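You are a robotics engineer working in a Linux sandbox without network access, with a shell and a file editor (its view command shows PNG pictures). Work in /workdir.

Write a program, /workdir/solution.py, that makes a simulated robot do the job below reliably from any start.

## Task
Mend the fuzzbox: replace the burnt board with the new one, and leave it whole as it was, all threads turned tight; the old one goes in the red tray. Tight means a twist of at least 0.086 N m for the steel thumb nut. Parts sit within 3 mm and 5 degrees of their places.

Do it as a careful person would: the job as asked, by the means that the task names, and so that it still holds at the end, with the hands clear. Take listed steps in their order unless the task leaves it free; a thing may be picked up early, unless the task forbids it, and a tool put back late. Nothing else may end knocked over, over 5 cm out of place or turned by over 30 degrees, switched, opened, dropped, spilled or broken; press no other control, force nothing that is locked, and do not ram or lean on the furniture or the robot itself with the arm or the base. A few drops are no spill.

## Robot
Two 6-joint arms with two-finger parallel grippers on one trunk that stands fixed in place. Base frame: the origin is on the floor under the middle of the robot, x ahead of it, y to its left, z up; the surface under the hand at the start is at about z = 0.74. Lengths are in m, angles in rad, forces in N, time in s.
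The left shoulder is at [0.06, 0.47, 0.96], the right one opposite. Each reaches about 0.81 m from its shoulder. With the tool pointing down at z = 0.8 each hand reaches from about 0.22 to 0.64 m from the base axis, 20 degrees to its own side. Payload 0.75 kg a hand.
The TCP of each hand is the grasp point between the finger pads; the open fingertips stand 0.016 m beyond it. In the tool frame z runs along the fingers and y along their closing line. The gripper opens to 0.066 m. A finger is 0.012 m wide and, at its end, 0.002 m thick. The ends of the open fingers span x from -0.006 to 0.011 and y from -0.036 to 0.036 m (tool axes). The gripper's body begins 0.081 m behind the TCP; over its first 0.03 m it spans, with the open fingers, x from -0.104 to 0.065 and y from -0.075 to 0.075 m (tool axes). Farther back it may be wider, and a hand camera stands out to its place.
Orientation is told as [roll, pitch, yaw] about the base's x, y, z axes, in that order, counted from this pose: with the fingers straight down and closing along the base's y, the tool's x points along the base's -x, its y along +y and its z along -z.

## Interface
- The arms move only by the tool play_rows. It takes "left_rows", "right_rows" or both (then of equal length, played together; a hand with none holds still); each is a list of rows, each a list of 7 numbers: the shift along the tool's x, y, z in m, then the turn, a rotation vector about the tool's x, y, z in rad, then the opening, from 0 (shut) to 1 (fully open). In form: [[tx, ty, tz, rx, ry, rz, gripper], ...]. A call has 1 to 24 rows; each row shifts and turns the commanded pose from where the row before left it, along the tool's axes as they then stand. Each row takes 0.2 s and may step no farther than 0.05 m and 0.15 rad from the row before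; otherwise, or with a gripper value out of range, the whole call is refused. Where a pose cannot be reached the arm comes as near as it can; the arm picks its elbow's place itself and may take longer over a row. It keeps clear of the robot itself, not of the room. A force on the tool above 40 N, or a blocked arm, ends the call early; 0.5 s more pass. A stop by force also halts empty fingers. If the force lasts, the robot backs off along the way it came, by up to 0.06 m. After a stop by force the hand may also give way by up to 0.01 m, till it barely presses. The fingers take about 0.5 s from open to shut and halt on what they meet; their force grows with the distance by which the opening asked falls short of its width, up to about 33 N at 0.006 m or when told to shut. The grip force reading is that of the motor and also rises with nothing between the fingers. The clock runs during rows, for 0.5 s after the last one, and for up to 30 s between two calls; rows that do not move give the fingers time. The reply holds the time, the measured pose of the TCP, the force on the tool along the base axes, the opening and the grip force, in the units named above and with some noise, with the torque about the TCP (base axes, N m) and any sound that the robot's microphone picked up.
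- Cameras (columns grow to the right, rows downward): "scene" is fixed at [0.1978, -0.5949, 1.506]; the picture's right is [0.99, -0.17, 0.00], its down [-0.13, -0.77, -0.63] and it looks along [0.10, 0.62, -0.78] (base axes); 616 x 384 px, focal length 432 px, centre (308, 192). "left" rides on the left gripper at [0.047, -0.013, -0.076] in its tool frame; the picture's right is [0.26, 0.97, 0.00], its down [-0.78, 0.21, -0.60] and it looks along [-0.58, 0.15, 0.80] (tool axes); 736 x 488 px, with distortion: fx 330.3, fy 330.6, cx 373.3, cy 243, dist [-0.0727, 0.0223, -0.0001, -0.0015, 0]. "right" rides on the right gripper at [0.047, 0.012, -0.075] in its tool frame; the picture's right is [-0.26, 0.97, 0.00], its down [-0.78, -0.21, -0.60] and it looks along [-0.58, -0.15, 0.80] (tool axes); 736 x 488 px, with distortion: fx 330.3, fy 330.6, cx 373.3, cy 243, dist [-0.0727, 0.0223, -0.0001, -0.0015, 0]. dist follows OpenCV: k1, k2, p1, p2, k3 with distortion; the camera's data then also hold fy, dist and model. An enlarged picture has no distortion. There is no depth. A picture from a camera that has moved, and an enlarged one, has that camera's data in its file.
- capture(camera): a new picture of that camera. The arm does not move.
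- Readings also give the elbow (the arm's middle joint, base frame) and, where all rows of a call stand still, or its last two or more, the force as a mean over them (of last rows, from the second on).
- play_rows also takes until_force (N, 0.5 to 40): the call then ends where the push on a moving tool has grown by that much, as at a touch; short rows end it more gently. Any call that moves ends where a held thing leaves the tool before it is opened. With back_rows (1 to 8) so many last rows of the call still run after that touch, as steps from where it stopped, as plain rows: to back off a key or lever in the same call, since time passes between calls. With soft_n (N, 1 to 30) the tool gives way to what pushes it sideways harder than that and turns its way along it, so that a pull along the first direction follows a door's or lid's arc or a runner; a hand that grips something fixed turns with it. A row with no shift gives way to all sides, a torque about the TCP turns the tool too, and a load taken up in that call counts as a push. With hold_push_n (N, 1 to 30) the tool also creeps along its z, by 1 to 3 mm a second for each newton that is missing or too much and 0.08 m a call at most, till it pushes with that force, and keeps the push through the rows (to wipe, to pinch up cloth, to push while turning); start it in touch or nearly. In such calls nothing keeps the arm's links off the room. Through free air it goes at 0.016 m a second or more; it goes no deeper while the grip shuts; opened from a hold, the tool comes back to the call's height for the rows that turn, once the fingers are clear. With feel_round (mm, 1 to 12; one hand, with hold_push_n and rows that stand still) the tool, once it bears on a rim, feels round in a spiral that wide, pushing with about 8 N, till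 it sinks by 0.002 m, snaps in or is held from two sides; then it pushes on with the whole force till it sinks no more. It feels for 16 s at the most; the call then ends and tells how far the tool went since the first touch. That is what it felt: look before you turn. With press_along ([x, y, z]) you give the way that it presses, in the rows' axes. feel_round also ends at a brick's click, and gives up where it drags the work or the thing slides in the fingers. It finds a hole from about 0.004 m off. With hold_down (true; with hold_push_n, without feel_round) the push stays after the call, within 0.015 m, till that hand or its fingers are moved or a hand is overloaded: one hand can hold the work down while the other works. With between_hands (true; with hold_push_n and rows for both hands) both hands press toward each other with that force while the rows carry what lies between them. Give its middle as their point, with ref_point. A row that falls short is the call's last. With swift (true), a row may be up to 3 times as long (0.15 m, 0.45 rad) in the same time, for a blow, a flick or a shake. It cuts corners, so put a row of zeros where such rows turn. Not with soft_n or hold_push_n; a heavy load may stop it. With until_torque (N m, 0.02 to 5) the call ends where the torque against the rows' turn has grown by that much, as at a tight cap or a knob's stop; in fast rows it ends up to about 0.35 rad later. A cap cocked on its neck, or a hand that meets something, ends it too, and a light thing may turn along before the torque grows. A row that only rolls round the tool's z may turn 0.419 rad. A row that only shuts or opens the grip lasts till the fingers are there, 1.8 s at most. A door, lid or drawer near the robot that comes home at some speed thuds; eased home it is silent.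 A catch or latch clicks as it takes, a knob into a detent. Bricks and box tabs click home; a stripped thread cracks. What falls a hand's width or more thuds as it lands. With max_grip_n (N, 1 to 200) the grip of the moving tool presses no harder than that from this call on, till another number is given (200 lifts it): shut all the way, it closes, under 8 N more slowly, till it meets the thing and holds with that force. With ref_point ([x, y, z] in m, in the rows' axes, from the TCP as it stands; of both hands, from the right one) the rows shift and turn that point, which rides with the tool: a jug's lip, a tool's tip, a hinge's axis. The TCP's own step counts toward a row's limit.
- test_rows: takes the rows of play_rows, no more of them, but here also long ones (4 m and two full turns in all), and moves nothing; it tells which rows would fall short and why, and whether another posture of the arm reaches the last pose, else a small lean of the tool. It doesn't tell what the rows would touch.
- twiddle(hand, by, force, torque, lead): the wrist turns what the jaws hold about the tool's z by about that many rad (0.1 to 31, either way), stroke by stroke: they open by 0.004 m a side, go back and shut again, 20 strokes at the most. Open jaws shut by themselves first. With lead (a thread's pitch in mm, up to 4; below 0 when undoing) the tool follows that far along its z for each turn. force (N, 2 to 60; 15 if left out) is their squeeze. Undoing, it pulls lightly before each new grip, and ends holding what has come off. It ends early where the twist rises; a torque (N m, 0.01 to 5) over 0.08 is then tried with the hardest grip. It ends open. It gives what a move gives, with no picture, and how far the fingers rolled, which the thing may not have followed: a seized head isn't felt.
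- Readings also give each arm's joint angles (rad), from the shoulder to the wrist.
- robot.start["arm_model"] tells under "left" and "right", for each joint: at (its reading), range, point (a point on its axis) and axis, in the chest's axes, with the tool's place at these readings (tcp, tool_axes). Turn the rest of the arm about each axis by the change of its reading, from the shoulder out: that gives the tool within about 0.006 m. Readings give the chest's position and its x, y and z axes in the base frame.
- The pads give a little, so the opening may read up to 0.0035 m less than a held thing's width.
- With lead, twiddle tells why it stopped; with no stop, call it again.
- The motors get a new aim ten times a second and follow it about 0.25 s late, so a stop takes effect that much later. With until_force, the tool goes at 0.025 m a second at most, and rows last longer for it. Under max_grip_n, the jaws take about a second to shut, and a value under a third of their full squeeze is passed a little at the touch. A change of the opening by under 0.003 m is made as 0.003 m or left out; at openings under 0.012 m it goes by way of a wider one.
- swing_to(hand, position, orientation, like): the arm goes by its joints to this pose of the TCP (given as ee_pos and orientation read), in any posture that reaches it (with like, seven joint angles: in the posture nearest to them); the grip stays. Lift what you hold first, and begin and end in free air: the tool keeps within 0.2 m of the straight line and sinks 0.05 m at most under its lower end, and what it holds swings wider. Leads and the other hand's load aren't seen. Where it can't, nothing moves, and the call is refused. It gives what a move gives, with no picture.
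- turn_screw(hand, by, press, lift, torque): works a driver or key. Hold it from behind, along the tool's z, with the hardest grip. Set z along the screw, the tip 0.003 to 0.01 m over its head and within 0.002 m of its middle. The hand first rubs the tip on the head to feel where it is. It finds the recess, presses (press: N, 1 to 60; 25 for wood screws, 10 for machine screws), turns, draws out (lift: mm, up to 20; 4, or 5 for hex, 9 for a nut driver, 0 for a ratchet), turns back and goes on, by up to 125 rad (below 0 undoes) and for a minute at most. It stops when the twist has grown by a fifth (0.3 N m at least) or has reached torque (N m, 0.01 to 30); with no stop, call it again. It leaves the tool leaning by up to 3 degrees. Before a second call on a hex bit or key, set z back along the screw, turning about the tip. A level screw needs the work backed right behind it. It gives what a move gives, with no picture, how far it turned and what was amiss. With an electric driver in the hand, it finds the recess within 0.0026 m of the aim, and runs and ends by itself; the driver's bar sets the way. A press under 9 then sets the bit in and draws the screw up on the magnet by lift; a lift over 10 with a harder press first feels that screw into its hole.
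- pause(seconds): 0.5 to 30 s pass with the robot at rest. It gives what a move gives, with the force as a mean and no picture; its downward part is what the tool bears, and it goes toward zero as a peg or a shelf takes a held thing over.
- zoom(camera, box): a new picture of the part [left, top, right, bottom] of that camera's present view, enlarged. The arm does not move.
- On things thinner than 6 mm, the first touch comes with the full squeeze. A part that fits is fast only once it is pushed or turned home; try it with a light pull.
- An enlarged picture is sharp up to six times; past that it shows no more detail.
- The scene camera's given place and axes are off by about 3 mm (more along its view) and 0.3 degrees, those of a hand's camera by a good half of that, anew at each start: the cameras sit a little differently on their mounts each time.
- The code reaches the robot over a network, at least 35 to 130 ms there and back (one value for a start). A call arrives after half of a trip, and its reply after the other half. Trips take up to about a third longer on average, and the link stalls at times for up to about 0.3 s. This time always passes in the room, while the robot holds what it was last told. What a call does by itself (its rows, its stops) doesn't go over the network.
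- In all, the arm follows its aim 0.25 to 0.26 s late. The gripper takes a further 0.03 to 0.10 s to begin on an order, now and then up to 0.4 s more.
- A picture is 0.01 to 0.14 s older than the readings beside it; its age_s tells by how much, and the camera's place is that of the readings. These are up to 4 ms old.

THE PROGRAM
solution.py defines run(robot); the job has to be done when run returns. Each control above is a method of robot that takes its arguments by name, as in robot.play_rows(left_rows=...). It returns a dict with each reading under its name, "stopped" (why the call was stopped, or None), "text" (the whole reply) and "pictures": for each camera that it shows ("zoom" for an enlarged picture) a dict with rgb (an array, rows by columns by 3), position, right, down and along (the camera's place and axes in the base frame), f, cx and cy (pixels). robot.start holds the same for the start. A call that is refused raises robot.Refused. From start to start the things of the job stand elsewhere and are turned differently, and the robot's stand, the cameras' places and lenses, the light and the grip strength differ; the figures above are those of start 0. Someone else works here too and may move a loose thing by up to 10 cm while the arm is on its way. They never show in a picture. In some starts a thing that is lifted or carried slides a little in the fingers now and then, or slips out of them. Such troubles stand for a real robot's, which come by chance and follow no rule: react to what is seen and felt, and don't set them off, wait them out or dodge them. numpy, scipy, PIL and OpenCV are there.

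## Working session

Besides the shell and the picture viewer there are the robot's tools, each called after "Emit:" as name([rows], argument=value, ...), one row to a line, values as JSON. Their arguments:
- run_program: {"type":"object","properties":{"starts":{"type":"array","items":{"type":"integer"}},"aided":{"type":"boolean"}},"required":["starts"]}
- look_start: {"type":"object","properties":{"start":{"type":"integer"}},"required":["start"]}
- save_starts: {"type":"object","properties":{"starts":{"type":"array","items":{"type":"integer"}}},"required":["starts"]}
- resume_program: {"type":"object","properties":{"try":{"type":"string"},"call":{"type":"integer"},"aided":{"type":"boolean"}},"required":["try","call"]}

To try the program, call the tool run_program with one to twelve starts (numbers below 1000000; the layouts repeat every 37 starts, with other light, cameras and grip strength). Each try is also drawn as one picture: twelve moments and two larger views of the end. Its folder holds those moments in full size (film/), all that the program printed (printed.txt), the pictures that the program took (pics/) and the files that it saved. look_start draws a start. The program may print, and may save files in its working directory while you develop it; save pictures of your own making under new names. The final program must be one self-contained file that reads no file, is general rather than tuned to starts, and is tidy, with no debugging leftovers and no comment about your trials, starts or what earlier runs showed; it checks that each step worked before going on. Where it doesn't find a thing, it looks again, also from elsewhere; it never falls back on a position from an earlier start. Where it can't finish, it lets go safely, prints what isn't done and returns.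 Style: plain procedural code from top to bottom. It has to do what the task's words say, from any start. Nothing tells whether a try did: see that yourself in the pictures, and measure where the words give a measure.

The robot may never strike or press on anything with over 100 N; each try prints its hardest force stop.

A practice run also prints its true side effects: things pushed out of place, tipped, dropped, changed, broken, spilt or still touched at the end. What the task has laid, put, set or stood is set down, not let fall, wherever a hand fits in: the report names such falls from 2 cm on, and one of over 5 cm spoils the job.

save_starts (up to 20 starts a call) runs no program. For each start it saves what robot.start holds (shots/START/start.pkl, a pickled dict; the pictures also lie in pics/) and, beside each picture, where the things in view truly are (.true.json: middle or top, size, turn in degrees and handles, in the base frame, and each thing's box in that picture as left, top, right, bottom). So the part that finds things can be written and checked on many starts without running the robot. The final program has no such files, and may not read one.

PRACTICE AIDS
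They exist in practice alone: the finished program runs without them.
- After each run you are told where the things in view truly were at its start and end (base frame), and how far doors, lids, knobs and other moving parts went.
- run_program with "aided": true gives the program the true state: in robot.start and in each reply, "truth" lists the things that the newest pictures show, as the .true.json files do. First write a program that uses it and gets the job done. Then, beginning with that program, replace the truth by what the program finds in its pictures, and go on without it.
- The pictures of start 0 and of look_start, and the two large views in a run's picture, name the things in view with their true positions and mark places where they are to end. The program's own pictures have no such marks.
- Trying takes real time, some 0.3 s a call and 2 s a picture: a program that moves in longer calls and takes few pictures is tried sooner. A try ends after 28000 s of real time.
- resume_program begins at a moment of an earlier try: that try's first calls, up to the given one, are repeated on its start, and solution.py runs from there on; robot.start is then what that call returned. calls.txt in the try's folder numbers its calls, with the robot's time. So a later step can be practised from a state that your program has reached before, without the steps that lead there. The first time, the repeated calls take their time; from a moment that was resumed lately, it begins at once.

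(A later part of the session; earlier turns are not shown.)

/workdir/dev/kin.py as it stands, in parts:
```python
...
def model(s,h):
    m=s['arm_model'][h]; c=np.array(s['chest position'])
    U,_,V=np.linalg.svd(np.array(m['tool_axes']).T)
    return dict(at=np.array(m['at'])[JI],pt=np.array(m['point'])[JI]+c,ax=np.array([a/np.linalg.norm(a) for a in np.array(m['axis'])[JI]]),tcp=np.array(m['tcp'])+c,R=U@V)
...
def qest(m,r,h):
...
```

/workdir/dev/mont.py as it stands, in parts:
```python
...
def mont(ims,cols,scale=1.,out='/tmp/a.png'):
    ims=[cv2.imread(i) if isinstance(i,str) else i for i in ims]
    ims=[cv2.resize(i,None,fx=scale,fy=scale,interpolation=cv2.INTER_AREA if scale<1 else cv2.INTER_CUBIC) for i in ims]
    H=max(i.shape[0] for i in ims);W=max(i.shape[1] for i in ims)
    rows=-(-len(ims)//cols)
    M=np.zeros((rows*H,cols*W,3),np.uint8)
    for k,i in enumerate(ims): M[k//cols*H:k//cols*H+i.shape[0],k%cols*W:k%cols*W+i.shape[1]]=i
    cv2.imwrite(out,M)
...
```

```bash
cd /workdir/dev; cat > eng.py <<'E'
import cv2
import numpy as np
from scipy.spatial.transform import Rotation

X, Y, Z = np.eye(3)

def turn(vector):
    return cv2.Rodrigues(np.asarray(vector, float))[0]
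def turn_vector(matrix):
    return Rotation.from_matrix(matrix).as_rotvec()
def frame(place=(0, 0, 0), axes=None):
    pose = np.eye(4)
    pose[:3, 3] = place
    if axes is not None:
        pose[:3, :3] = axes
    return pose
def carry(pose, points):
    return np.asarray(points, float) @ pose[:3, :3].T + pose[:3, 3]
inv = np.linalg.inv

def prism(plan, *heights):
    return np.array([[x, y, z] for z in heights for x, y in plan])
def circle(radius, x=0.0, y=0.0, count=32):
    return [(x + radius * np.cos(a), y + radius * np.sin(a)) for a in np.arange(count) * 2 * np.pi / count]
def oblong(length, width, radius=0.0, x=0.0, y=0.0):
    arc = np.linspace(0, np.pi / 2, 4 if radius else 1)
    return [(x + sx * (length / 2 - radius * (1 - np.cos(a))), y + sy * (width / 2 - radius * (1 - np.sin(a))))
            for sx in (-1, 1) for sy in (-1, 1) for a in arc]

def make_view(picture, pose=None):
    lens = np.array([[picture["f"], 0, picture["cx"]], [0, picture.get("fy", picture["f"]), picture["cy"]], [0, 0, 1]])
    rgb = np.asarray(picture["rgb"], np.float32)
    if "dist" in picture:
        rgb = cv2.undistort(rgb, lens, np.asarray(picture["dist"], float))
    rgb = cv2.GaussianBlur(rgb, (0, 0), 0.8)
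    if pose is None:
        pose = frame(picture["position"], Rotation.from_matrix(np.array([picture[k] for k in ("right", "down", "along")]).T).as_matrix())
    return {"rgb": rgb, "lens": lens, "pose": pose, "free": np.ones(rgb.shape[:2], np.uint8)}

def project(view, points):
    rays = carry(inv(view["pose"]), points) @ view["lens"].T
    return rays[..., :2] / np.maximum(rays[..., 2:], 0.005)

def sample(image, pixels):
    grid = np.clip(pixels, -9, 9999).astype(np.float32).reshape(len(pixels), -1, 2)
    return cv2.remap(image, grid, None, cv2.INTER_LINEAR).reshape(pixels.shape[:-1] + image.shape[2:])

CUES = {"pink": (1, -2, 1), "unpink": (-1, 2, -1), "yellow": (1.5, 0, -1.5), "blue": (-1.5, 0, 1.5), "red": (1.5, -1.5, 0),
        "dark": (-0.3, -0.3, -0.3)}
def contrast(inner, outer, cues):
    step = np.log((inner + 12) / (outer + 12))
    signed = (step * cues).sum(-1)
    plain = 2 * np.abs(step.mean(-1)) + 3 * np.linalg.norm(step - step.mean(-1, keepdims=True), axis=-1)
    return np.where(cues.any(-1), signed, plain)

def outline(view, shape, pose, gap=5.0):
    """shape: list of (points, cue), those in front first."""
    free = view["free"].copy()
    points, normals, cues, parts = [], [], [], []
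    for k,(solid, cue) in enumerate(shape):
        pixels = project(view, carry(pose, solid))
        ring = cv2.convexHull(pixels.astype(np.float32), returnPoints=False)[:, 0]
        if cue:
            after = np.roll(ring, -1)
            sides = pixels[after] - pixels[ring]
            lengths = np.linalg.norm(sides, axis=1)
            spans = np.minimum(lengths, 500)
            ends = np.cumsum(spans)
            marks = np.linspace(0, ends[-1], max(24, int(ends[-1] / gap)), endpoint=False) + 0.01
            side = np.minimum(np.searchsorted(ends, marks), len(ring) - 1)
            share = ((ends[side] - marks) / spans[side])[:, None]
            spots = solid[ring[side]] * share + solid[after[side]] * (1 - share)
            outward = sides[side, ::-1] * [1, -1] / lengths[side, None]
            near = project(view, carry(pose, spots))[:, None] + outward[:, None] * np.array([[-3], [0], [3]])
            seen = sample(free, near).all(1)
            points.append(spots[seen]); normals.append(outward[seen])
            cues.append(np.tile(CUES.get(cue, (0, 0, 0)), (seen.sum(), 1))); parts.append(np.full(seen.sum(),k))
        cv2.fillConvexPoly(free, np.clip(pixels[ring], -3e4, 3e4).round().astype(np.int32), 0)
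    return np.vstack(points), np.vstack(normals), np.vstack(cues), np.concatenate(parts)

def find_edges(view, pixels, normals, cues, reach):
    steps = np.arange(-reach - 2, reach + 2.1, 0.5)
    spots = pixels[:, None] + normals[:, None] * steps[:, None]
    along = normals[:, None, ::-1] * [1.5, -1.5]
    colours = sum(sample(view["rgb"], spots + k * along) for k in (-1, 0, 1)) / 3
    free = sample(view["free"], spots + along * 2) & sample(view["free"], spots - along * 2)
    strength = contrast(colours[:, :-8], colours[:, 8:], cues[:, None]) * free[:, :-8] * free[:, 8:]
    slope = np.linalg.norm(colours[:, 6:-2] - colours[:, 2:-6], axis=-1)
    peak = (slope[:, 1:-1] >= slope[:, :-2]) & (slope[:, 1:-1] > slope[:, 2:])
    offsets = steps[5:-5]
    merit = peak * np.tanh(strength[:, 1:-1] / 0.6) * np.exp(-0.7 * (offsets / reach) ** 2)
    best, rows = merit.argmax(1), np.arange(len(pixels))
    a, b, c = (slope[rows, best + k] for k in range(3))
    shift = offsets[best] + np.clip(0.25 * (c - a) / np.maximum(2 * b - a - c, 1e-6), -0.25, 0.25)
    return shift, np.clip((merit[rows, best] - 0.12) / 0.3, 0, 1)

def fit(view, shape, guess, slack, pivot=None, start=None, reaches=(12, 8, 5, 3, 3)):
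    """slack: 6 standard deviations (shift, turn about pivot)."""
    pivot = guess[:3, 3] if pivot is None else pivot
    pose = guess if start is None else start
    stiff = np.diag(1 / np.square(slack))
    for reach in reaches:
        points, normals, cues, parts = outline(view, shape, pose)
        if len(points) < 10:
            return pose, 0.0, None
        pixels = project(view, carry(pose, points))
        shift, trust = find_edges(view, pixels, normals, cues, reach)
        found = pixels + normals * shift[:, None]
        for scale in (0.5, 0.3, 0.2):
            moved = pose @ inv(guess)
            centre = carry(moved, pivot)
            placed = carry(pose, points)
            pixels = project(view, placed)
            miss = ((found - pixels) * normals).sum(1)
            pull = np.stack([((project(view, placed + 1e-5 * a) - pixels) * normals).sum(1) / 1e-5 for a in (X, Y, Z)], 1)
            rates = np.hstack([pull, np.cross(placed - centre, pull)])
            weight = trust / (1 + (miss / (reach * scale)) ** 2) ** 2 / (reach / 3) ** 2
            info = rates.T @ (rates * weight[:, None]) + stiff
            step = np.linalg.solve(info, rates.T @ (weight * miss) - stiff @ np.r_[centre - pivot, turn_vector(moved[:3, :3])])
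            pose = frame(centre + step[:3], turn(step[3:])) @ frame(-centre) @ pose
    support = np.sum(trust * (np.abs(miss) < 1.2)) / (len(miss) + 5)
    return pose, support, dict(found=found, miss=miss, trust=trust, parts=parts, points=points, normals=normals, sd=np.sqrt(np.diag(inv(info))), pull=pull)

def sweep(view, shape, guess, span, step, yaws=(0.0,), count=1):
    ticks = np.arange(-span, span + step / 2, step)
    shifts = np.stack(np.meshgrid(ticks, ticks, [0.0], indexing="ij"), -1).reshape(-1, 3)
    margin = max(2.0, 0.8 * step * view["lens"][0, 0] / np.linalg.norm(guess[:3, 3] - view["pose"][:3, 3]))
    centre = project(view, guess[:3, 3])
    whole = dict(view, free=np.ones((1500, 1500), np.uint8), lens=view["lens"].copy())
    whole["lens"][:2, 2] += 750 - centre
    hits = []
    for yaw in yaws:
        pose = guess @ frame(axes=turn(yaw * Z))
        points, normals, cues, _ = outline(whole, shape, pose)
        keep = slice(None, None, 1 + len(points) // 100)
        pixels = project(view, carry(pose, points[keep])[:, None] + shifts)
        inner, outer = pixels - margin * normals[keep, None], pixels + margin * normals[keep, None]
        free = sample(view["free"], inner) & sample(view["free"], outer)
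        gain = np.tanh(contrast(sample(view["rgb"], inner), sample(view["rgb"], outer), cues[keep, None]) / 0.5)
        score = ((gain * free).sum(0) / (0.7 * free.sum(0) + 0.3 * len(free))).astype(np.float32)
        tops = np.flatnonzero(score == cv2.dilate(score.reshape(len(ticks), -1), np.ones((5, 5))).ravel())
        hits += [(score[k], frame(shifts[k]) @ pose) for k in tops[np.argsort(-score[tops])[:count]]]
    return sorted(hits, key=lambda hit: -hit[0])[:count]
E
cat > dbg.py <<'E'
import cv2,numpy as np
def draw(M,view,shape,pose,info=None,s=1,crop=False):
    im=cv2.resize(np.clip(view['rgb'][:,:,::-1]+(1-view['free'][...,None])*np.array([40,0,0]),0,255).astype(np.uint8),None,fx=s,fy=s,interpolation=cv2.INTER_CUBIC)
    P=M.outline(view,shape,pose)[0];U=(M.project(view,M.carry(pose,P))+.5)*s-.5
    for u in U: cv2.circle(im,tuple(np.round(u*16).astype(int)),12,(0,255,0),-1,cv2.LINE_AA,4)
    if crop and len(U):
        a=np.maximum(U.min(0)-20*s,0).astype(int);b=(U.max(0)+20*s).astype(int);im=im[a[1]:b[1],a[0]:b[0]]
    return im
E
cat > an2.py <<'E'
import pickle,glob,sys
import eng; from eng import *;from dbg import draw;from mont import mont;import kin
np.set_printoptions(precision=1,suppress=True,linewidth=200,floatmode='fixed',sign=' ')
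def fingers(w):
    S=[]
    for s in(1,-1):
        S.append(np.array([[x,s*(w/2+y),z] for x,y,z in[(.009,-.001,.019),(-.0035,-.001,.019),(.009,.003,.019),(-.014,-.001,-.06),(.025,-.001,-.06),(.025,.036,-.06),(-.014,.036,-.06)]]))
        S.append(np.array([[x,s*(w/2+y),z] for x,y,z in[(.021,.014,-.028),(.021,.03,-.028),(.028,.05,-.045),(-.02,.03,-.03),(-.02,.05,-.06),(.028,.0,-.06),(.028,.05,-.06)]]))
    return S
def hview(c,r,h):
    v=make_view(c);T=frame(*kin.pose(r,h))
    for s in fingers(r[h+'_gripper_width']): cv2.fillConvexPoly(v['free'],cv2.convexHull(project(v,carry(T,s)).round().astype(np.int32)),0)
    return v,T
BOX=[(prism(circle(.011,s*.057,-.014),.013),'unpink') for s in(1,-1)]+[(prism(circle(.011,s*.057,-.014),0,.013),None) for s in(1,-1)]+[(prism(circle(.009,0,-.025),0,.023),None)]+[(prism(circle(.01,s*.024,.038),.002,.018),'unpink') for s in(1,-1)]+[(np.vstack([prism(oblong(.145,.12),0,-.003),prism(oblong(.145,.12,.008),-.043)]),'pink')]
def boxtruth(s):
    b=[t for t in s['truth'] if t['name']=='fuzzbox case'][0];return frame([*b['centre'][:2],.783],turn(np.radians(b['yaw'])*Z))
if __name__=='__main__':
  OUT=[]
  for f in sorted(glob.glob('../runs/007*/log.pkl')):
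    s,log=pickle.load(open(f,'rb'));B=boxtruth(s);ims=[]
    for tag,h,r,c in log:
        if tag!='box':continue
        v,T=hview(c,r,h)
        P,sup,I=max((fit(v,BOX,B,[.015]*3+[.08]*3,T[:3,3],st,(16,12,8,5,3,3)) for sc,st in sweep(v,BOX,B,.036,.003,(-.07,0,.07),3)),key=lambda a:a[1])
        Tt=B@inv(P)@T
        OUT.append((f,h,r,Tt,sup,I,s['arm_model'],s['chest position']))
        if 'start0' in f: print(h[0],np.array(r[h+'_orientation']),'sup %.2f'%sup,'dp',(Tt-T)[:3,3]*1e3,'base',np.degrees(turn_vector(Tt[:3,:3]@T[:3,:3].T)),'tool',np.degrees(turn_vector(T[:3,:3].T@Tt[:3,:3])),'sd',I['sd'][3:]*573)
        ims.append(draw(eng,v,BOX,P))
    if 'start0' in f: mont(ims[:12:2],3,.85)
  pickle.dump(OUT,open('/tmp/fits.pkl','wb'))
E
python3 an2.py
```

```text
l [ 0.0  0.0  0.0] sup 0.50 dp [-0.0 -5.0  0.8] base [-1.8  0.4 -1.2] tool [ 1.8  0.4  1.2] sd [ 2.6  1.9  1.1]
l [ 0.0  0.0 -0.0] sup 0.58 dp [-3.1 -6.6 -2.2] base [-0.7 -1.7 -1.6] tool [ 0.7 -1.8  1.5] sd [ 3.0  2.7  2.0]
l [ 0.0  0.5  0.0] sup 0.76 dp [-3.1 -3.8 -5.0] base [-0.9 -1.9 -0.8] tool [ 0.5 -1.9  1.1] sd [ 3.1  2.6  0.9]
l [ 0.0  0.0 -0.8] sup 0.72 dp [-1.7 -5.9 -1.9] base [-0.4 -1.8 -1.8] tool [-1.0 -1.6  1.8] sd [ 1.1  1.8  0.7]
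l [ 0.0 -0.3 -0.8] sup 0.71 dp [-6.9 -7.1  6.0] base [ 0.7 -1.1 -2.3] tool [-0.6 -0.2  2.6] sd [ 1.7  1.6  1.1]
l [ 0.0  0.0 -1.6] sup 0.70 dp [-1.2 -6.3  0.0] base [ 0.1 -1.2 -1.7] tool [-1.2  0.1  1.7] sd [ 1.2  2.7  0.8]
l [-0.0  0.0 -2.4] sup 0.70 dp [-2.6 -6.9  0.4] base [-0.1 -3.2 -2.1] tool [-2.2  2.3  2.1] sd [ 1.6  1.8  1.0]
l [-0.4  0.0 -1.6] sup 0.78 dp [-1.5 -4.8 -3.0] base [-0.2 -2.3 -1.4] tool [-2.3  0.5  1.4] sd [ 1.5  1.8  0.8]
l [-0.5  0.0 -0.0] sup 0.71 dp [-4.3 -5.2  3.1] base [ 1.2 -2.3 -1.2] tool [-1.2 -1.5  2.1] sd [ 2.2  1.6  1.0]
l [-0.9  0.3 -0.0] sup 0.69 dp [-5.4  0.3 -5.8] base [ 1.4 -3.0 -0.6] tool [-1.5 -1.8  2.4] sd [ 1.9  2.7  1.2]
l [ 0.0 -0.0  0.8] sup 0.64 dp [-4.8 -4.2  0.7] base [-1.9 -1.8 -2.5] tool [ 2.6  0.1  2.5] sd [ 1.9  2.4  1.1]
l [-0.0 -0.0  1.6] sup 0.68 dp [-5.1 -4.9 -0.4] base [-1.5 -3.9 -1.6] tool [ 3.9  1.5  1.6] sd [ 1.3  2.3  0.8]
l [ 0.0  0.5  1.6] sup 0.75 dp [-2.9 -4.1 -0.8] base [-0.4 -2.7 -1.3] tool [ 1.8  0.5  2.4] sd [ 1.9  2.5  0.7]
l [ 0.0  0.0  0.0] sup 0.49 dp [-0.4 -5.1  0.8] base [-1.7  0.1 -1.2] tool [ 1.7  0.1  1.2] sd [ 2.5  2.0  1.0]
r [-0.0 -0.0  0.0] sup 0.69 dp [-2.7  2.1  2.2] base [ 1.9  1.1 -4.6] tool [-1.9  1.1  4.6] sd [ 2.6  2.4  0.8]
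r [-0.0  0.0  0.0] sup 0.76 dp [-3.9 -1.1  9.3] base [ 2.6  2.4 -4.4] tool [-2.6  2.5  4.3] sd [ 2.5  2.5  1.6]
r [-0.0  0.4 -0.0] sup 0.80 dp [-1.3  3.7  2.8] base [-0.5  1.2 -4.2] tool [-1.2  1.2  4.0] sd [ 3.0  2.9  0.9]
r [-0.1 -0.1  0.8] sup 0.53 dp [-4.6  1.6  1.0] base [ 2.0 -0.0 -4.8] tool [-1.1 -1.0  4.9] sd [ 1.8  2.2  1.3]
r [-0.1 -0.4  0.8] sup 0.45 dp [-11.1   4.5   3.6] base [ 2.0  1.1 -6.5] tool [ 0.3 -0.1  6.9] sd [ 3.3  2.3  3.6]
r [-0.1  0.0  1.6] sup 0.59 dp [-3.0  4.0  4.1] base [-0.1  1.1 -4.7] tool [-1.1  0.5  4.6] sd [ 1.9  2.0  0.9]
r [-0.1  0.1  2.4] sup 0.75 dp [-1.1  2.4  1.5] base [ 1.8  0.5 -4.5] tool [ 0.7 -1.3  4.7] sd [ 1.4  1.7  0.6]
r [ 0.3  0.0  1.6] sup 0.70 dp [-4.7  2.8  3.2] base [-0.7 -2.0 -4.3] tool [ 2.0 -0.5  4.4] sd [ 2.0  3.2  0.9]
r [ 0.5 -0.1  0.0] sup 0.57 dp [-1.7  1.8  2.8] base [ 1.9  2.4 -4.3] tool [-1.4 -0.0  5.1] sd [ 2.0  2.2  1.7]
r [ 0.9  0.2  0.0] sup 0.68 dp [ 0.8  0.1  1.6] base [-0.3  3.5 -3.7] tool [-0.5 -0.6  5.1] sd [ 2.6  2.1  1.7]
r [ 0.1 -0.1 -0.8] sup 0.74 dp [-5.1  2.8  1.7] base [ 2.5  0.1 -4.2] tool [-1.3  1.6  4.4] sd [ 1.6  2.2  0.7]
r [ 0.1 -0.0 -1.6] sup 0.75 dp [-2.6  3.2  1.7] base [ 2.2  0.7 -4.4] tool [ 0.7  1.7  4.6] sd [ 1.8  2.3  0.8]
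r [ 0.1  0.5 -1.5] sup 0.82 dp [-1.2  2.6  3.6] base [ 2.2  2.2 -4.4] tool [-0.2  1.7  5.1] sd [ 2.5  3.5  0.9]
r [-0.0 -0.1 -0.0] sup 0.59 dp [-3.4  0.7  4.1] base [ 2.4  2.0 -4.4] tool [-1.9  2.0  4.6] sd [ 3.0  1.7  1.0]
```

View /tmp/a.png

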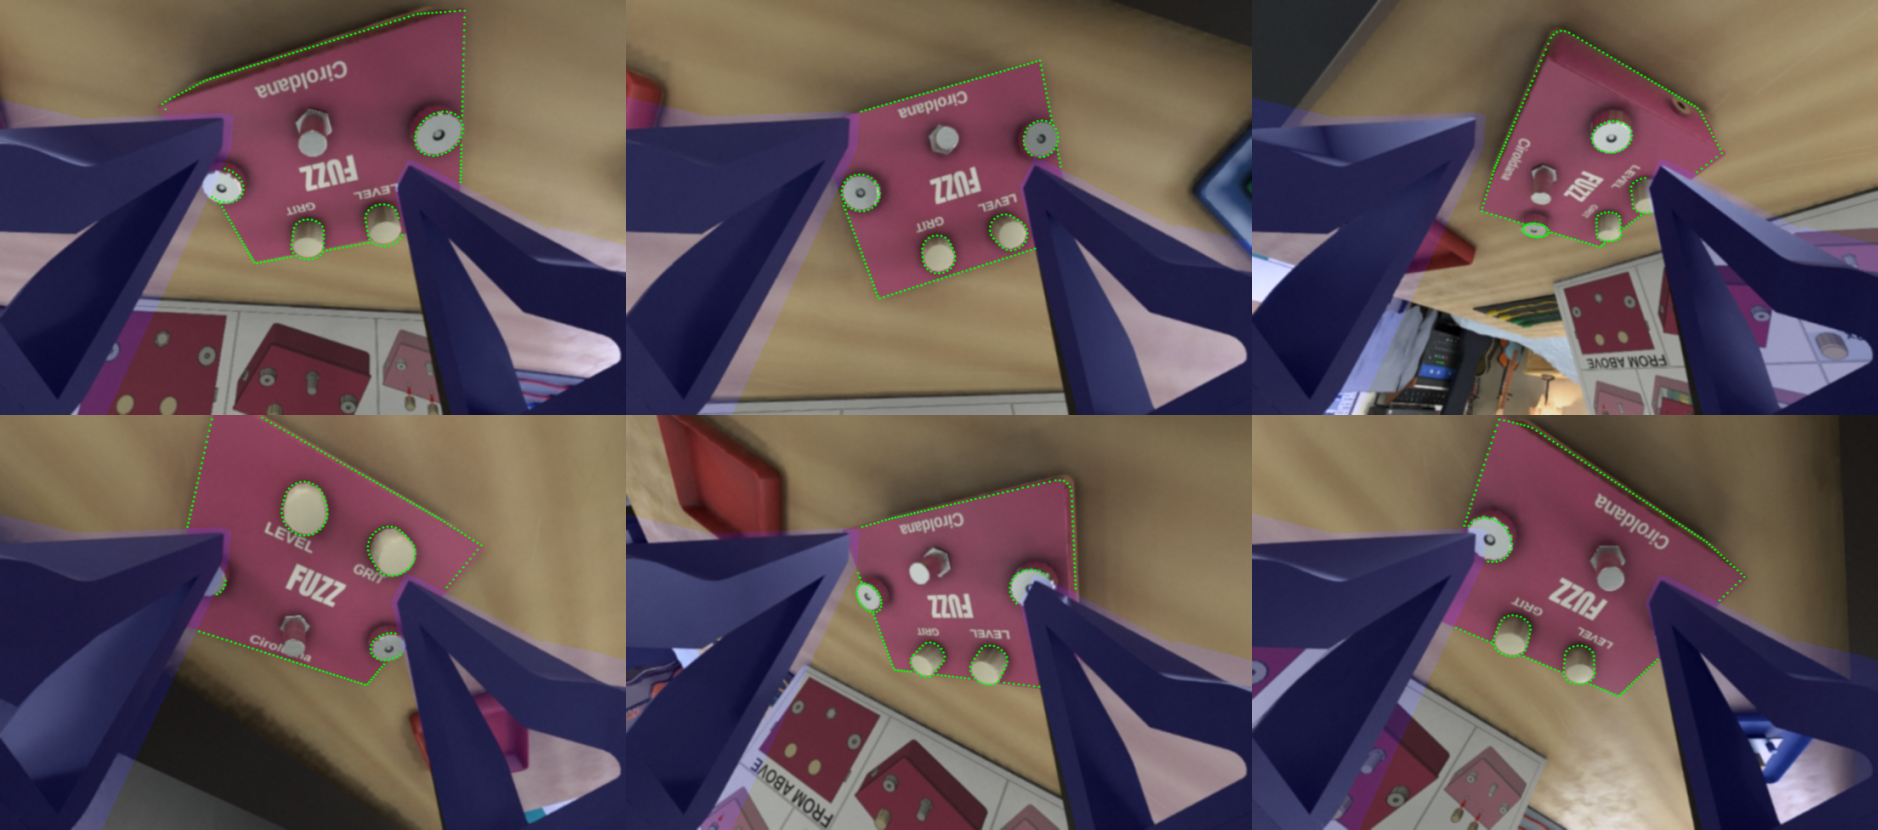

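```bash
cd /workdir/dev; cat > ba.py <<'E'
import numpy as np
def ba(M,fn,par,items,reaches=(8,6,4,3,3,3),sd=2.):
    """par: dict name->mm ; items: list of [view,pose]"""
    M.carry=lambda pose,p:np.asarray(p,float)[...,:3]@pose[:3,:3].T+pose[:3,3]
    names=list(par);x=np.array([par[n] for n in names],float);n=len(x)
    F=lambda x:fn(**dict(zip(names,x*1e-3)))
    for reach in reaches:
        S=F(x);D=[F(x+np.eye(n)[k]*.01) for k in range(n)]
        SX=[(np.hstack([s[0]]+[(d[i][0]-s[0])*100 for d in D]),*s[1:]) for i,s in enumerate(S)]
        H=np.eye(n)/sd**2;g=np.zeros(n);sups=[];st={}
        for it in items:
            v=it[0];res=M.fit(v,S,it[1],it[2] if len(it)>2 else [.02]*3+[.1]*3,reaches=(reach+2,reach));it[1]=P=res[0];sups.append(res[1])
            o=M.outline(v,SX,P);pts,nor,cues=o[:3]
            if len(pts)<20: continue
            W=M.carry(P,pts);px=M.project(v,W);miss,tr=M.find_edges(v,px,nor,cues,reach)
            pull=np.stack([((M.project(v,W+1e-5*a)-px)*nor).sum(1)/1e-5 for a in np.eye(3)],1)
            A=np.hstack([pull,np.cross(W-P[:3,3],pull)]);Bm=np.einsum('nkj,nj->nk',pts[:,3:].reshape(len(pts),n,3),pull@P[:3,:3])
            w=np.sqrt(tr/(1+(miss/(reach*.3))**2)**2)
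            A*=w[:,None];Bm*=w[:,None];m=miss*w
            Pj=np.linalg.solve(A.T@A+np.diag(1/np.square(it[2] if len(it)>2 else [.02]*3+[.1]*3)),A.T)
            H+=Bm.T@(Bm-A@(Pj@Bm));g+=Bm.T@(m-A@(Pj@m))
            if len(o)>3:
              for k in set(o[3]): st.setdefault(int(k),[]).extend(((abs(miss)<1.2)*tr)[o[3]==k])
        x+=np.linalg.solve(H,g)
    print(' '.join('%s=%.2f(%.2f)'%a for a in zip(names,x,np.sqrt(np.diag(np.linalg.inv(H))))),'sup',np.percentile(sups,[0,10,50,90]).round(2),{k:round(float(np.mean(v)),2) for k,v in st.items()})
    return F(x)
E
cat > an3.py <<'E'
from an2 import *;from ba import ba
OUT=pickle.load(open('/tmp/fits.pkl','rb'));items=[];k=0;meta=[]
for f in sorted(glob.glob('../runs/007*/log.pkl')):
    s,log=pickle.load(open(f,'rb'));B=boxtruth(s)
    for tag,h,r,c in log:
        if tag!='box':continue
        v,T=hview(c,r,h);items.append([v,T@inv(OUT[k][3])@B]);meta.append((B,T));k+=1
def fn(nr,nz,sy,sr,sz,kr0,kr1,kz0,kz1,ct):
    return [(prism(circle(nr,s*.057,-.014),nz),'unpink') for s in(1,-1)]+[(prism(circle(.011,s*.057,-.014),0,.013),None) for s in(1,-1)]+[(prism(circle(sr,0,sy),sz),'unpink'),(prism(circle(.009,0,sy),0,.023),None)]+[(np.vstack([prism(circle(kr0,s*.024,.038),kz0),prism(circle(kr1,s*.024,.038),kz1)]),'unpink') for s in(1,-1)]+[(prism(oblong(.145,.12),0,-ct),'pink')]
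S=ba(eng,fn,dict(nr=11,nz=13,sy=-25,sr=6,sz=23,kr0=10,kr1=10,kz0=2,kz1=18,ct=2),items,reaches=(12,10,8,6,4,3,3,3))
O2=[]
for o,(v,P),(B,T) in zip(OUT,items,meta):
    P,sup,I=fit(v,S,P,[.02]*3+[.1]*3,T[:3,3],reaches=(3,3));O2.append((*o[:3],B@inv(P)@T,sup,I,*o[6:]))
pickle.dump(O2,open('/tmp/fits2.pkl','wb'))
mont([draw(eng,items[i][0],S,items[i][1],s=2,crop=True)[:700,:900] for i in(28,33,62,95)],2)
E
python3 an3.py
```

```text
nr=10.59(0.01) nz=12.55(0.04) sy=-30.03(0.02) sr=6.30(0.01) sz=23.13(0.04) kr0=9.79(0.02) kr1=9.62(0.02) kz0=2.75(0.05) kz1=16.63(0.06) ct=20.72(0.14) sup [ 0.5  0.6  0.8  0.9] {0: 0.7, 1: 0.7, 4: 0.93, 6: 0.82, 7: 0.81, 8: 0.84}
```

View /tmp/a.png

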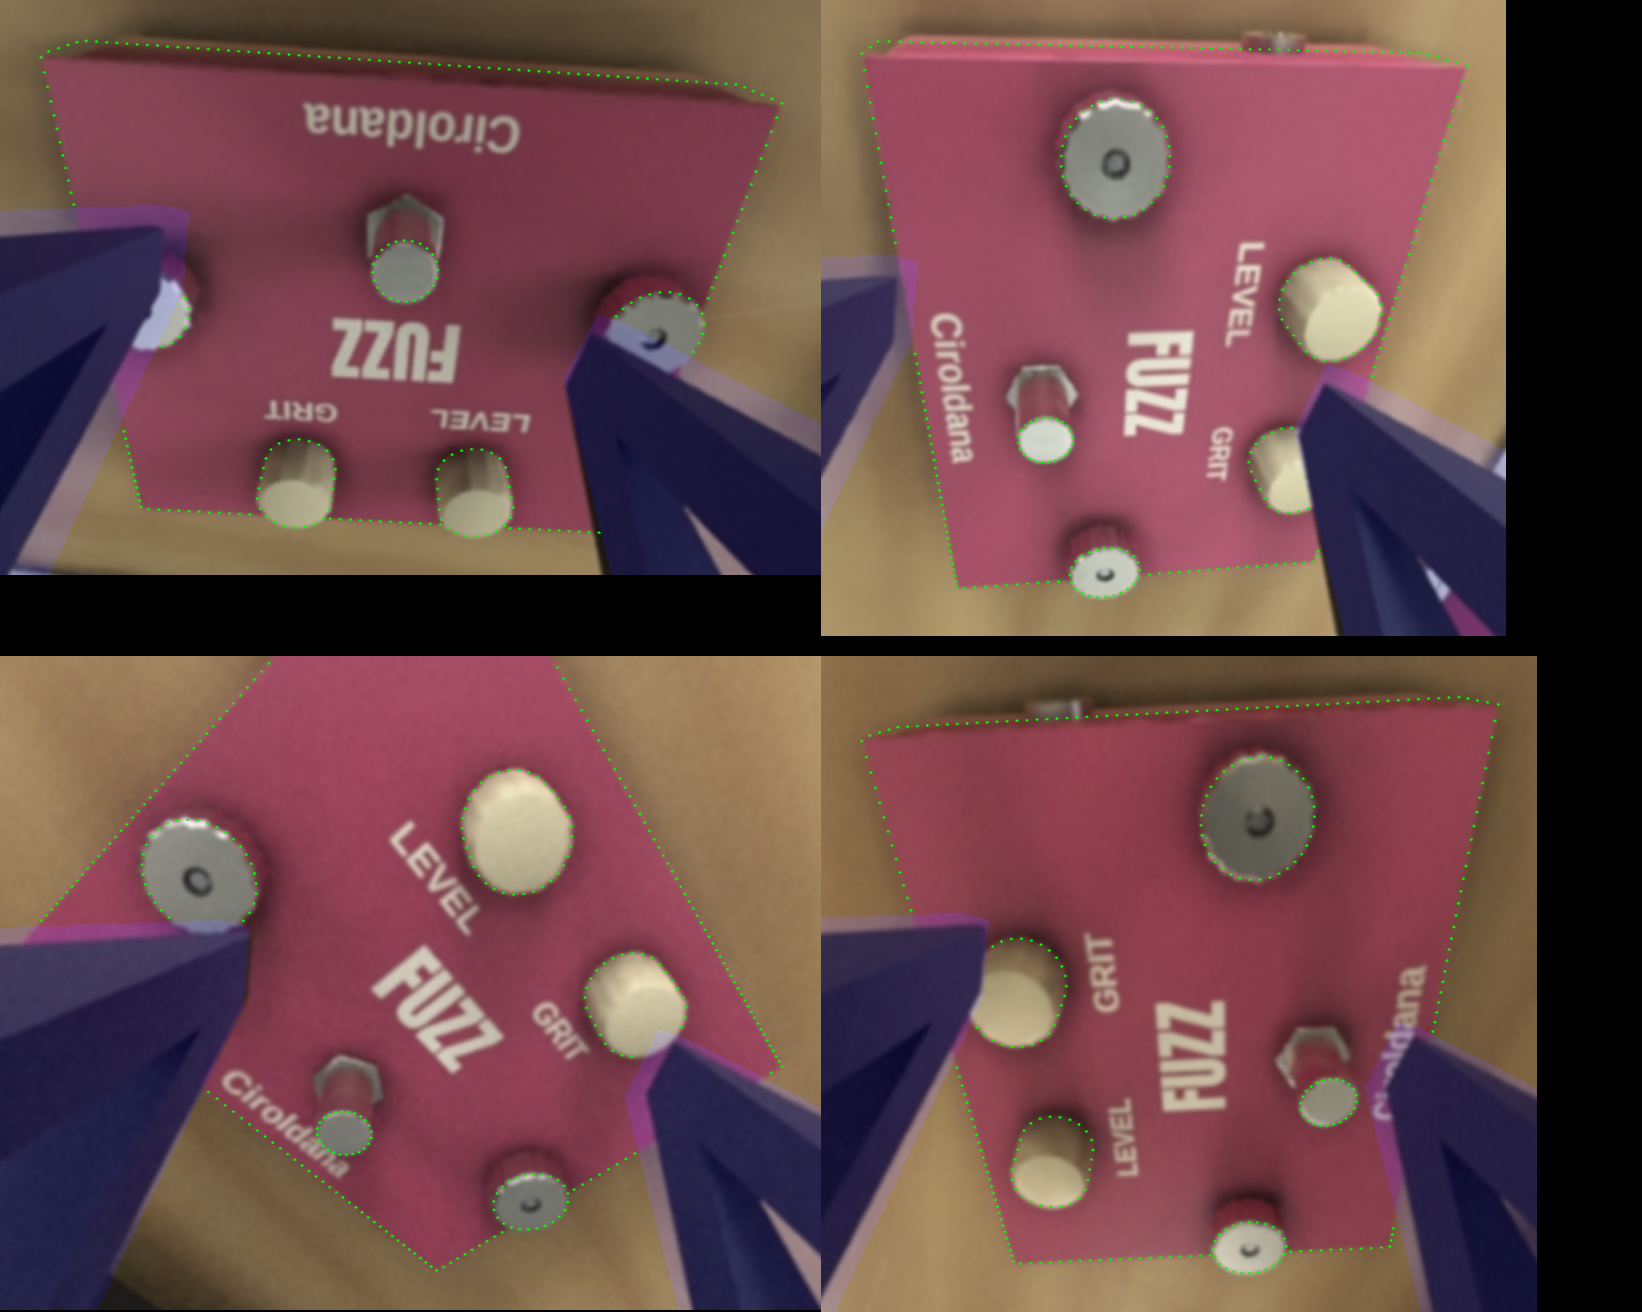

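```bash
cd /workdir/dev; python3 - <<'E'
s=open('eng.py').read()
s=s.replace("for k,(solid, cue) in enumerate(shape):","for k,(solid, cue, *top) in enumerate(shape):")
s=s.replace("            points.append(spots[seen]);","            if top:\n                seen &= spots[:, 2] > solid[:, 2].max() - 1e-5\n            points.append(spots[seen]);")
open('eng.py','w').write(s)
s=open('an3.py').read()
s=s.replace("(prism(oblong(.145,.12),0,-ct),'pink')","(np.vstack([prism(oblong(.145+ct,.12+ct),0),prism(oblong(.143,.118),-.04)]),'pink',1)").replace("ct=2","ct=0").replace("sy=-25","sy=-30").replace("12,10,8,6,4,3,3,3","8,6,4,3,3")
s=s.replace("-.014","ny").replace(".057","nx").replace(".038","ky").replace("kz1,ct)","kz1,ct,ny,ky)").replace("ct=0)","ct=0,ny=-14,ky=38)").replace("nx",".057")
open('an3.py','w').write(s)
E
python3 an3.py
cat > an4.py <<'E'
from an2 import *
from scipy.optimize import least_squares
O=pickle.load(open('/tmp/fits2.pkl','rb'))
G={}
for o in O: G.setdefault(o[:2],[]).append(o)
for (f,h),L in G.items():
    m=kin.model({'arm_model':L[0][6],'chest position':L[0][7]},h)
    if 'start9' in f or 'start23' in f and h=='left':
      for _,_,r,Tt,sup,I,_,_ in L:
        T=frame(*kin.pose(r,h));q=np.array(r[h+'_joint angles'])[kin.JI];J=kin.fk(m,q)[2];e=np.r_[(Tt-T)[:3,3],turn_vector(Tt[:3,:3]@T[:3,:3].T)]
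        print(h[0],np.array(r[h+'_orientation']),'%.2f'%sup,'dp',e[:3]*1e3,'base',np.degrees(e[3:]),'dq',np.degrees(np.linalg.solve(J,e)),'sd %.2f'%(I['sd'][3:].max()*57.3))
E
python3 an4.py
```

```text
nr=10.56(0.01) nz=12.43(0.06) sy=-29.93(0.03) sr=6.29(0.01) sz=23.07(0.06) kr0=9.80(0.02) kr1=9.61(0.02) kz0=2.61(0.06) kz1=16.44(0.08) ct=-0.13(0.05) ny=-13.80(0.03) ky=38.08(0.03) sup [ 0.7  0.8  0.9  0.9] {0: 0.7, 1: 0.73, 4: 0.94, 6: 0.81, 7: 0.81, 8: 0.98}
l [ 0.0 -0.0 -0.0] 0.83 dp [-3.2 -1.5  1.6] base [-1.0  0.1 -3.5] dq [ 0.2 -0.8  1.3  0.6 -1.3 -3.5] sd 0.14
l [ 0.0  0.0 -0.0] 0.85 dp [-3.7 -1.7  1.7] base [-0.9  0.2 -3.5] dq [ 0.3 -0.7  1.0  0.5 -1.0 -3.3] sd 0.18
l [-0.0  0.4  0.0] 0.93 dp [-2.4 -2.1  2.1] base [-2.1  0.0 -3.3] dq [ 0.1 -5.2 10.0 -0.1 -5.3 -5.1] sd 0.21
l [ 0.1 -0.1 -0.8] 0.80 dp [-2.2 -1.6  1.2] base [-0.5  0.0 -3.4] dq [ 0.2 -0.6  0.8  0.3 -1.1 -3.3] sd 0.13
l [ 0.1 -0.4 -0.8] 0.68 dp [-3.4 -1.3  2.2] base [ 0.4 -0.5 -3.2] dq [ 0.3 -0.5  0.4  0.3 -0.5 -3.1] sd 0.20
l [ 0.1  0.0 -1.6] 0.86 dp [-1.0 -2.2  1.8] base [-0.5 -0.0 -3.5] dq [ 0.0 -0.4  0.4  0.4 -0.9 -3.5] sd 0.14
l [ 0.1  0.1 -2.4] 0.90 dp [-0.2 -3.2  1.8] base [-0.6  0.0 -3.5] dq [-0.0 -0.2  0.1  0.6 -0.8 -3.7] sd 0.16
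l [-0.3  0.0 -1.6] 0.91 dp [-0.2 -1.6  0.8] base [-1.9 -0.2 -3.3] dq [-0.0 -0.6  0.9  0.4 -1.2 -3.7] sd 0.16
l [-0.5 -0.1 -0.0] 0.78 dp [-1.7 -1.5  2.0] base [-0.3 -2.0 -2.6] dq [ 0.4 -0.4  0.5 -0.2 -1.1 -2.7] sd 0.14
l [-0.9  0.2 -0.0] 0.83 dp [-0.2  0.2  0.4] base [-0.4 -3.2 -1.3] dq [ 0.4 -0.5  0.6  1.0 -1.2 -4.0] sd 0.22
l [-0.1 -0.1  0.8] 0.83 dp [-3.8 -2.5  1.2] base [-0.6  0.2 -3.5] dq [ 0.2 -0.7  1.0  0.6 -1.2 -3.3] sd 0.16
l [-0.1  0.0  1.6] 0.88 dp [-3.8 -3.6  1.4] base [-0.7  0.1 -3.6] dq [ 0.3 -0.7  1.1  0.6 -1.3 -3.3] sd 0.14
l [-0.1  0.5  1.5] 0.93 dp [-2.1 -3.2  3.7] base [-0.5 -1.7 -2.8] dq [ 0.3 -0.4  0.2  0.3 -0.6 -3.2] sd 0.19
l [ 0.0 -0.1  0.0] 0.80 dp [-3.4 -1.9  1.5] base [-0.6  0.2 -3.5] dq [ 0.2 -0.6  0.9  0.6 -1.0 -3.4] sd 0.14
l [-0.0 -0.0 -0.0] 0.82 dp [-0.1  0.6  3.9] base [-0.2  1.4 -3.0] dq [-0.5 -0.1 -0.7  1.4  1.2 -4.0] sd 0.14
l [ 0.0  0.0 -0.0] 0.84 dp [ 0.2  0.7  4.1] base [-0.1  1.6 -3.1] dq [-0.6  0.0 -0.9  1.4  1.3 -4.1] sd 0.18
l [-0.0  0.5 -0.0] 0.92 dp [ 1.1  0.8  5.5] base [-2.1  1.4 -3.4] dq [ -0.5   6.3 -13.2   2.5   7.0  -0.8] sd 0.21
l [ 0.0  0.0 -0.8] 0.83 dp [-1.1  0.3  3.4] base [-0.3  1.4 -2.8] dq [-0.4 -0.2 -0.4  1.4  1.0 -3.9] sd 0.13
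l [ 0.0 -0.3 -0.8] 0.74 dp [-0.1  1.1  2.2] base [ 0.6  0.4 -2.4] dq [-0.4 -0.3 -0.3  1.7  0.8 -4.1] sd 0.17
l [ 0.0 -0.0 -1.6] 0.90 dp [-1.9  1.7  3.5] base [-0.4  1.4 -3.0] dq [-0.5 -0.5  0.1  1.5  0.7 -4.1] sd 0.14
l [-0.0  0.0 -2.4] 0.85 dp [-1.5  2.7  3.4] base [-0.5  1.7 -3.1] dq [-0.7 -0.6  0.3  1.8  0.7 -4.4] sd 0.13
l [-0.4  0.0 -1.6] 0.88 dp [-1.0  0.9  5.3] base [-2.2  1.6 -3.1] dq [-0.6 -0.2 -0.2  1.5  1.0 -4.1] sd 0.17
l [-0.5  0.0 -0.0] 0.84 dp [ 1.4  0.3  4.3] base [-0.4 -0.4 -2.5] dq [-0.6 -0.3 -0.4  1.4  1.2 -3.9] sd 0.18
l [-0.9  0.3  0.0] 0.89 dp [ 4.2 -0.3  6.9] base [-1.9 -1.9 -1.5] dq [-0.8 -0.3 -0.5  0.6  1.2 -3.1] sd 0.20
l [-0.0  0.0  0.8] 0.91 dp [ 1.1  1.3  3.7] base [-0.3  1.5 -3.2] dq [-0.7 -0.0 -0.7  1.6  1.1 -4.3] sd 0.15
l [-0.0 -0.0  1.6] 0.88 dp [ 1.0  2.4  3.7] base [-0.2  1.5 -3.3] dq [-0.7 -0.2 -0.4  1.4  1.0 -4.2] sd 0.13
l [ 0.0  0.5  1.6] 0.93 dp [ 2.3  1.9  3.7] base [-0.5 -0.3 -2.7] dq [-0.8 -0.1 -0.4  1.6  1.3 -4.3] sd 0.18
l [ 0.0  0.0  0.0] 0.81 dp [ 0.3  0.7  3.7] base [-0.3  1.5 -3.1] dq [-0.6 -0.1 -0.6  1.5  1.1 -4.1] sd 0.15
r [-0.0 -0.0  0.0] 0.83 dp [-3.1  6.4 -0.1] base [ 2.0  0.5  0.4] dq [ 0.1 -0.3  0.5  1.4 -1.9 -0.7] sd 0.13
r [-0.0  0.0  0.0] 0.88 dp [-3.8  6.4 -0.5] base [ 2.0  0.6  0.6] dq [ 0.2 -0.2  0.5  1.3 -1.9 -0.6] sd 0.18
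r [-0.0  0.4  0.0] 0.97 dp [-1.5  7.7  1.4] base [ 2.7  0.3  0.6] dq [ 0.0 -1.1  2.0  1.3 -2.7 -1.4] sd 0.19
r [-0.1 -0.0  0.8] 0.77 dp [-3.8  7.0 -0.3] base [ 2.0  0.5  0.3] dq [ 0.2 -0.2  0.3  1.3 -1.8 -0.5] sd 0.15
r [-0.1 -0.3  0.8] 0.69 dp [-4.4  6.6  0.7] base [ 1.6  0.4  0.1] dq [ 0.5  0.0 -0.1  0.6 -1.3  0.3] sd 0.18
r [-0.1  0.0  1.6] 0.88 dp [-4.4  6.7  0.1] base [ 2.0  0.3  0.3] dq [ 0.3 -0.4  0.6  1.3 -1.9 -0.3] sd 0.12
r [-0.0  0.1  2.4] 0.89 dp [-4.7  5.5  0.2] base [ 2.2  0.3  0.4] dq [ 0.2 -0.8  1.4  1.5 -2.4 -0.5] sd 0.13
r [ 0.3  0.0  1.6] 0.90 dp [-3.6  6.0  0.7] base [ 2.8 -0.2 -0.0] dq [ 0.1 -1.4  2.4  1.6 -3.2 -1.0] sd 0.15
r [ 0.5 -0.1  0.0] 0.80 dp [ 1.6  5.2  3.6] base [ 1.6 -0.8 -0.8] dq [ 0.3 -0.2  0.1  0.5 -1.8  0.2] sd 0.14
r [ 0.9  0.2  0.0] 0.81 dp [ 5.8  1.3  1.7] base [ 0.4 -1.6 -1.9] dq [ 0.3 -0.5  0.5  2.2 -2.3 -1.5] sd 0.19
r [ 0.0 -0.1 -0.8] 0.86 dp [-3.0  5.4  0.1] base [ 1.9  0.7  0.6] dq [-0.0 -0.4  0.7  1.5 -1.8 -0.8] sd 0.14
r [ 0.1 -0.0 -1.6] 0.90 dp [-3.1  4.3  0.2] base [ 2.0  0.9  0.6] dq [-0.1 -0.9  1.6  1.7 -2.2 -0.8] sd 0.14
r [ 0.1  0.5 -1.6] 0.94 dp [ 1.3  3.2  3.4] base [ 1.8 -0.4 -0.4] dq [-0.1 -0.4  0.6  1.5 -1.8 -1.0] sd 0.18
r [-0.0 -0.1 -0.0] 0.82 dp [-3.4  6.2  0.0] base [ 2.0  0.5  0.5] dq [ 0.1 -0.3  0.5  1.3 -1.8 -0.6] sd 0.13
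```

```bash
cd /workdir/dev; cat > an5.py <<'E'
from an2 import *
from scipy.optimize import least_squares
np.set_printoptions(precision=2)
O=pickle.load(open('/tmp/fits2.pkl','rb'))
G={}
for o in O: G.setdefault(o[:2],[]).append(o)
def pred(x,m,q):
    p,R,J,P,A=kin.fk(m,q)
    com=p+R@np.array([-.015,0,-.11]);tau=np.einsum('ij,ij->i',A,np.cross(com-P,-Z))
    qq=q+x[:6]+x[12:18]*tau+x[18:24]*np.tanh(tau/.005)+x[24:30]*(q-[.9,.7,1.1,0,1.3,.9])
    p,R=kin.fk(m,qq)[:2]
    return frame(p+x[9:12],R)@frame(x[6:9],turn(x[30:33]))
for name,sd in [('off',[0,0,0,0]),('+base',[.003,0,0,0]),('+flex',[.003,.2,0,0]),('+lash',[.003,0,.01,0]),('+scale',[.003,0,0,.02]),('all',[.003,.2,.01,.02])]:
  S=np.r_[[.03]*5,.08,[.002]*3,[sd[0]]*3,[sd[1]]*6,[sd[2]]*6,[sd[3]]*6,[.002]*3];RR=[];XX=[]
  for (f,h),L in G.items():
    m=kin.model({'arm_model':L[0][6],'chest position':L[0][7]},h)
    D=[(kin.qest(m,o[2],h)[0],o[3]) for o in L]
    def res(u): return np.r_[np.concatenate([np.r_[(T[:3,3]-(Q:=pred(u*S,m,q))[:3,3])/4e-4,turn_vector(T[:3,:3]@Q[:3,:3].T)/.003] for q,T in D]),u]
    o=least_squares(res,np.zeros(33),max_nfev=5);RR.append(o.fun[:-33].reshape(-1,6));XX.append(o.x*S)
  print(name,np.sqrt((np.vstack(RR)**2).mean(0))*np.r_[[.4]*3,[.172]*3])
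  if name in('+base','all'):
    for x in XX: print('  q',np.degrees(x[:6]),'cam',x[6:9]*1e3,'base',x[9:12]*1e3)
XX=np.array(XX)
for k in(12,18,24): print(np.degrees(XX[:,k:k+6]).mean(0),np.degrees(XX[:,k:k+6]).std(0))
E
python3 an5.py
```

```text
off [ 0.78  1.20  1.70  0.37  0.29  0.16]
+base [ 0.65  1.00  1.60  0.31  0.23  0.11]
  q [-0.07  0.38 -0.20 -1.30 -1.68 -1.45] cam [-0.31  0.88  1.12] base [-9.42 -2.56  1.58]
  q [ 0.34 -0.47  0.18  0.99 -0.92  4.64] cam [ 0.52 -0.26  1.80] base [ 2.07 -2.94 -0.41]
  q [-0.18  0.02 -0.16  0.53 -0.73 -3.79] cam [ 1.11  1.17 -0.19] base [-3.57 -0.12  0.76]
  q [-0.08  0.06 -0.08  0.11  0.24  1.01] cam [ 0.30 -0.54 -0.74] base [ 0.87 -0.69  0.34]
  q [ 0.09  0.06 -0.64 -0.11 -3.30  1.82] cam [-0.21 -2.18 -1.75] base [-13.27   0.45   0.19]
  q [ 1.56  2.17 -1.39 -4.61  1.39 -1.52] cam [ 0.20 -0.48 -0.25] base [ 5.31 -4.75  9.31]
  q [-0.35 -0.14 -0.12  1.38  0.79 -3.82] cam [-0.42 -1.40 -1.27] base [ 1.70  0.93  0.30]
  q [-0.46 -0.13 -0.07  1.61 -1.49 -1.36] cam [-0.90  0.95  0.87] base [-5.30  0.09 -0.52]
+flex [ 0.45  0.84  1.38  0.34  0.24  0.12]
+lash [ 0.59  0.99  1.62  0.30  0.22  0.11]
+scale [ 0.53  0.83  1.51  0.30  0.20  0.15]
all [ 0.38  0.69  1.20  0.22  0.17  0.14]
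  q [-0.06 -0.16 -0.46 -1.36 -1.71 -1.41] cam [-0.32  0.91  1.07] base [-9.49 -2.73  1.72]
  q [ 0.30 -0.75  0.81  1.03 -1.02  4.56] cam [ 0.66 -0.31  1.37] base [ 2.16 -2.21 -1.37]
  q [-0.25 -0.61  0.71  0.54 -0.78 -3.77] cam [ 0.97  1.27  1.03] base [-2.99 -1.02  0.64]
  q [-0.12  0.05 -0.60  0.08  0.26  1.03] cam [ 0.22 -0.61 -0.11] base [ 0.98 -0.30  0.30]
  q [ 0.12 -0.41 -0.21 -0.08 -3.28  1.83] cam [-0.21 -2.21 -1.76] base [-13.53   1.23   0.98]
  q [ 1.88  9.40 -0.58 -4.44  3.27 -1.43] cam [-0.63  0.36  3.97] base [ 9.44 -3.71 -1.32]
  q [-0.34  0.39  0.88  1.44  0.76 -3.85] cam [-0.28 -1.44 -1.64] base [ 1.68  1.23  0.48]
  q [-0.55 -1.45  1.06  1.57 -1.67 -1.34] cam [-0.94  0.78  1.42] base [-4.69  1.66 -1.45]
[-0.00 -1.82 -1.41 -0.69  5.78  0.77] [  0.00   6.41   2.07   2.83  18.10   0.97]
[-0.00  0.09  0.02 -0.01 -0.06  0.04] [ 0.00  0.37  0.08  0.03  0.16  0.14]
[ 0.20  0.68  0.10 -0.09  0.17 -0.01] [ 0.26  2.45  0.65  0.09  0.74  0.04]
```

```bash
cd /workdir/dev; python3 - <<'E'
s=open('an5.py').read()
s=s.replace("[('off',[0,0,0,0]),","[").replace("[.003,","[.01,").replace("max_nfev=5)","max_nfev=25,loss='soft_l1',f_scale=2)")
s=s.replace("  print(name,np.sqrt((np.vstack(RR)**2).mean(0))*np.r_[[.4]*3,[.172]*3])","  print(name,np.percentile(abs(np.vstack(RR)),68,axis=0)*np.r_[[.4]*3,[.172]*3],[(i,j,round(abs(r).max()),round(list(G.values())[i][j][4],2)) for i,R in enumerate(RR) for j,r in enumerate(R) if abs(r).max()>3.5])").replace("in('+base','all')","in('+base',)")
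open('an5.py','w').write(s)
E
python3 an5.py
```

```text
+base [ 0.24  0.23  0.29  0.09  0.11  0.07] [(5, 2, 47, np.float64(0.89)), (7, 2, 5, np.float64(0.97))]
  q [-0.18  0.41 -0.22 -1.29 -1.69 -1.57] cam [-0.30  0.95  1.08] base [-10.33  -3.02   1.73]
  q [ 0.40 -0.49  0.19  0.99 -0.90  4.70] cam [ 0.51 -0.22  1.81] base [ 2.54 -3.15 -0.63]
  q [-0.21  0.02 -0.16  0.54 -0.73 -3.82] cam [ 1.11  1.21 -0.13] base [-3.84 -0.25  0.80]
  q [-0.08  0.06 -0.08  0.11  0.23  1.02] cam [ 0.29 -0.54 -0.72] base [ 0.92 -0.73  0.39]
  q [-0.04  0.10 -0.69 -0.10 -3.28  1.70] cam [-0.19 -2.10 -1.90] base [-14.33  -0.02   0.18]
  q [ 1.24  0.26  0.41 -4.21  1.33 -2.01] cam [ 0.14 -0.31 -0.30] base [ 5.90  1.84  2.34]
  q [-0.32 -0.16 -0.10  1.38  0.78 -3.79] cam [-0.41 -1.42 -1.22] base [ 1.98  1.06  0.27]
  q [-0.55 -0.02 -0.24  1.61 -1.44 -1.44] cam [-0.87  0.84  0.74] base [-6.34  0.05 -0.51]
+flex [ 0.21  0.21  0.25  0.09  0.09  0.07] [(5, 2, 45, np.float64(0.89))]
+lash [ 0.21  0.21  0.29  0.09  0.09  0.06] [(5, 2, 47, np.float64(0.89)), (7, 2, 5, np.float64(0.97))]
+scale [ 0.21  0.23  0.29  0.09  0.10  0.07] [(5, 2, 47, np.float64(0.89))]
all [ 0.20  0.19  0.25  0.09  0.09  0.06] [(5, 2, 44, np.float64(0.89))]
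[-0.00  0.23 -1.35  0.46  1.61  0.08] [ 0.00  0.90  2.42  1.62  7.65  1.24]
[-0.00 -0.01  0.03 -0.03 -0.02  0.01] [ 0.00  0.07  0.08  0.04  0.07  0.10]
[ 0.06 -0.06 -0.04 -0.05  0.01 -0.01] [ 0.28  0.47  0.28  0.06  0.35  0.03]
```

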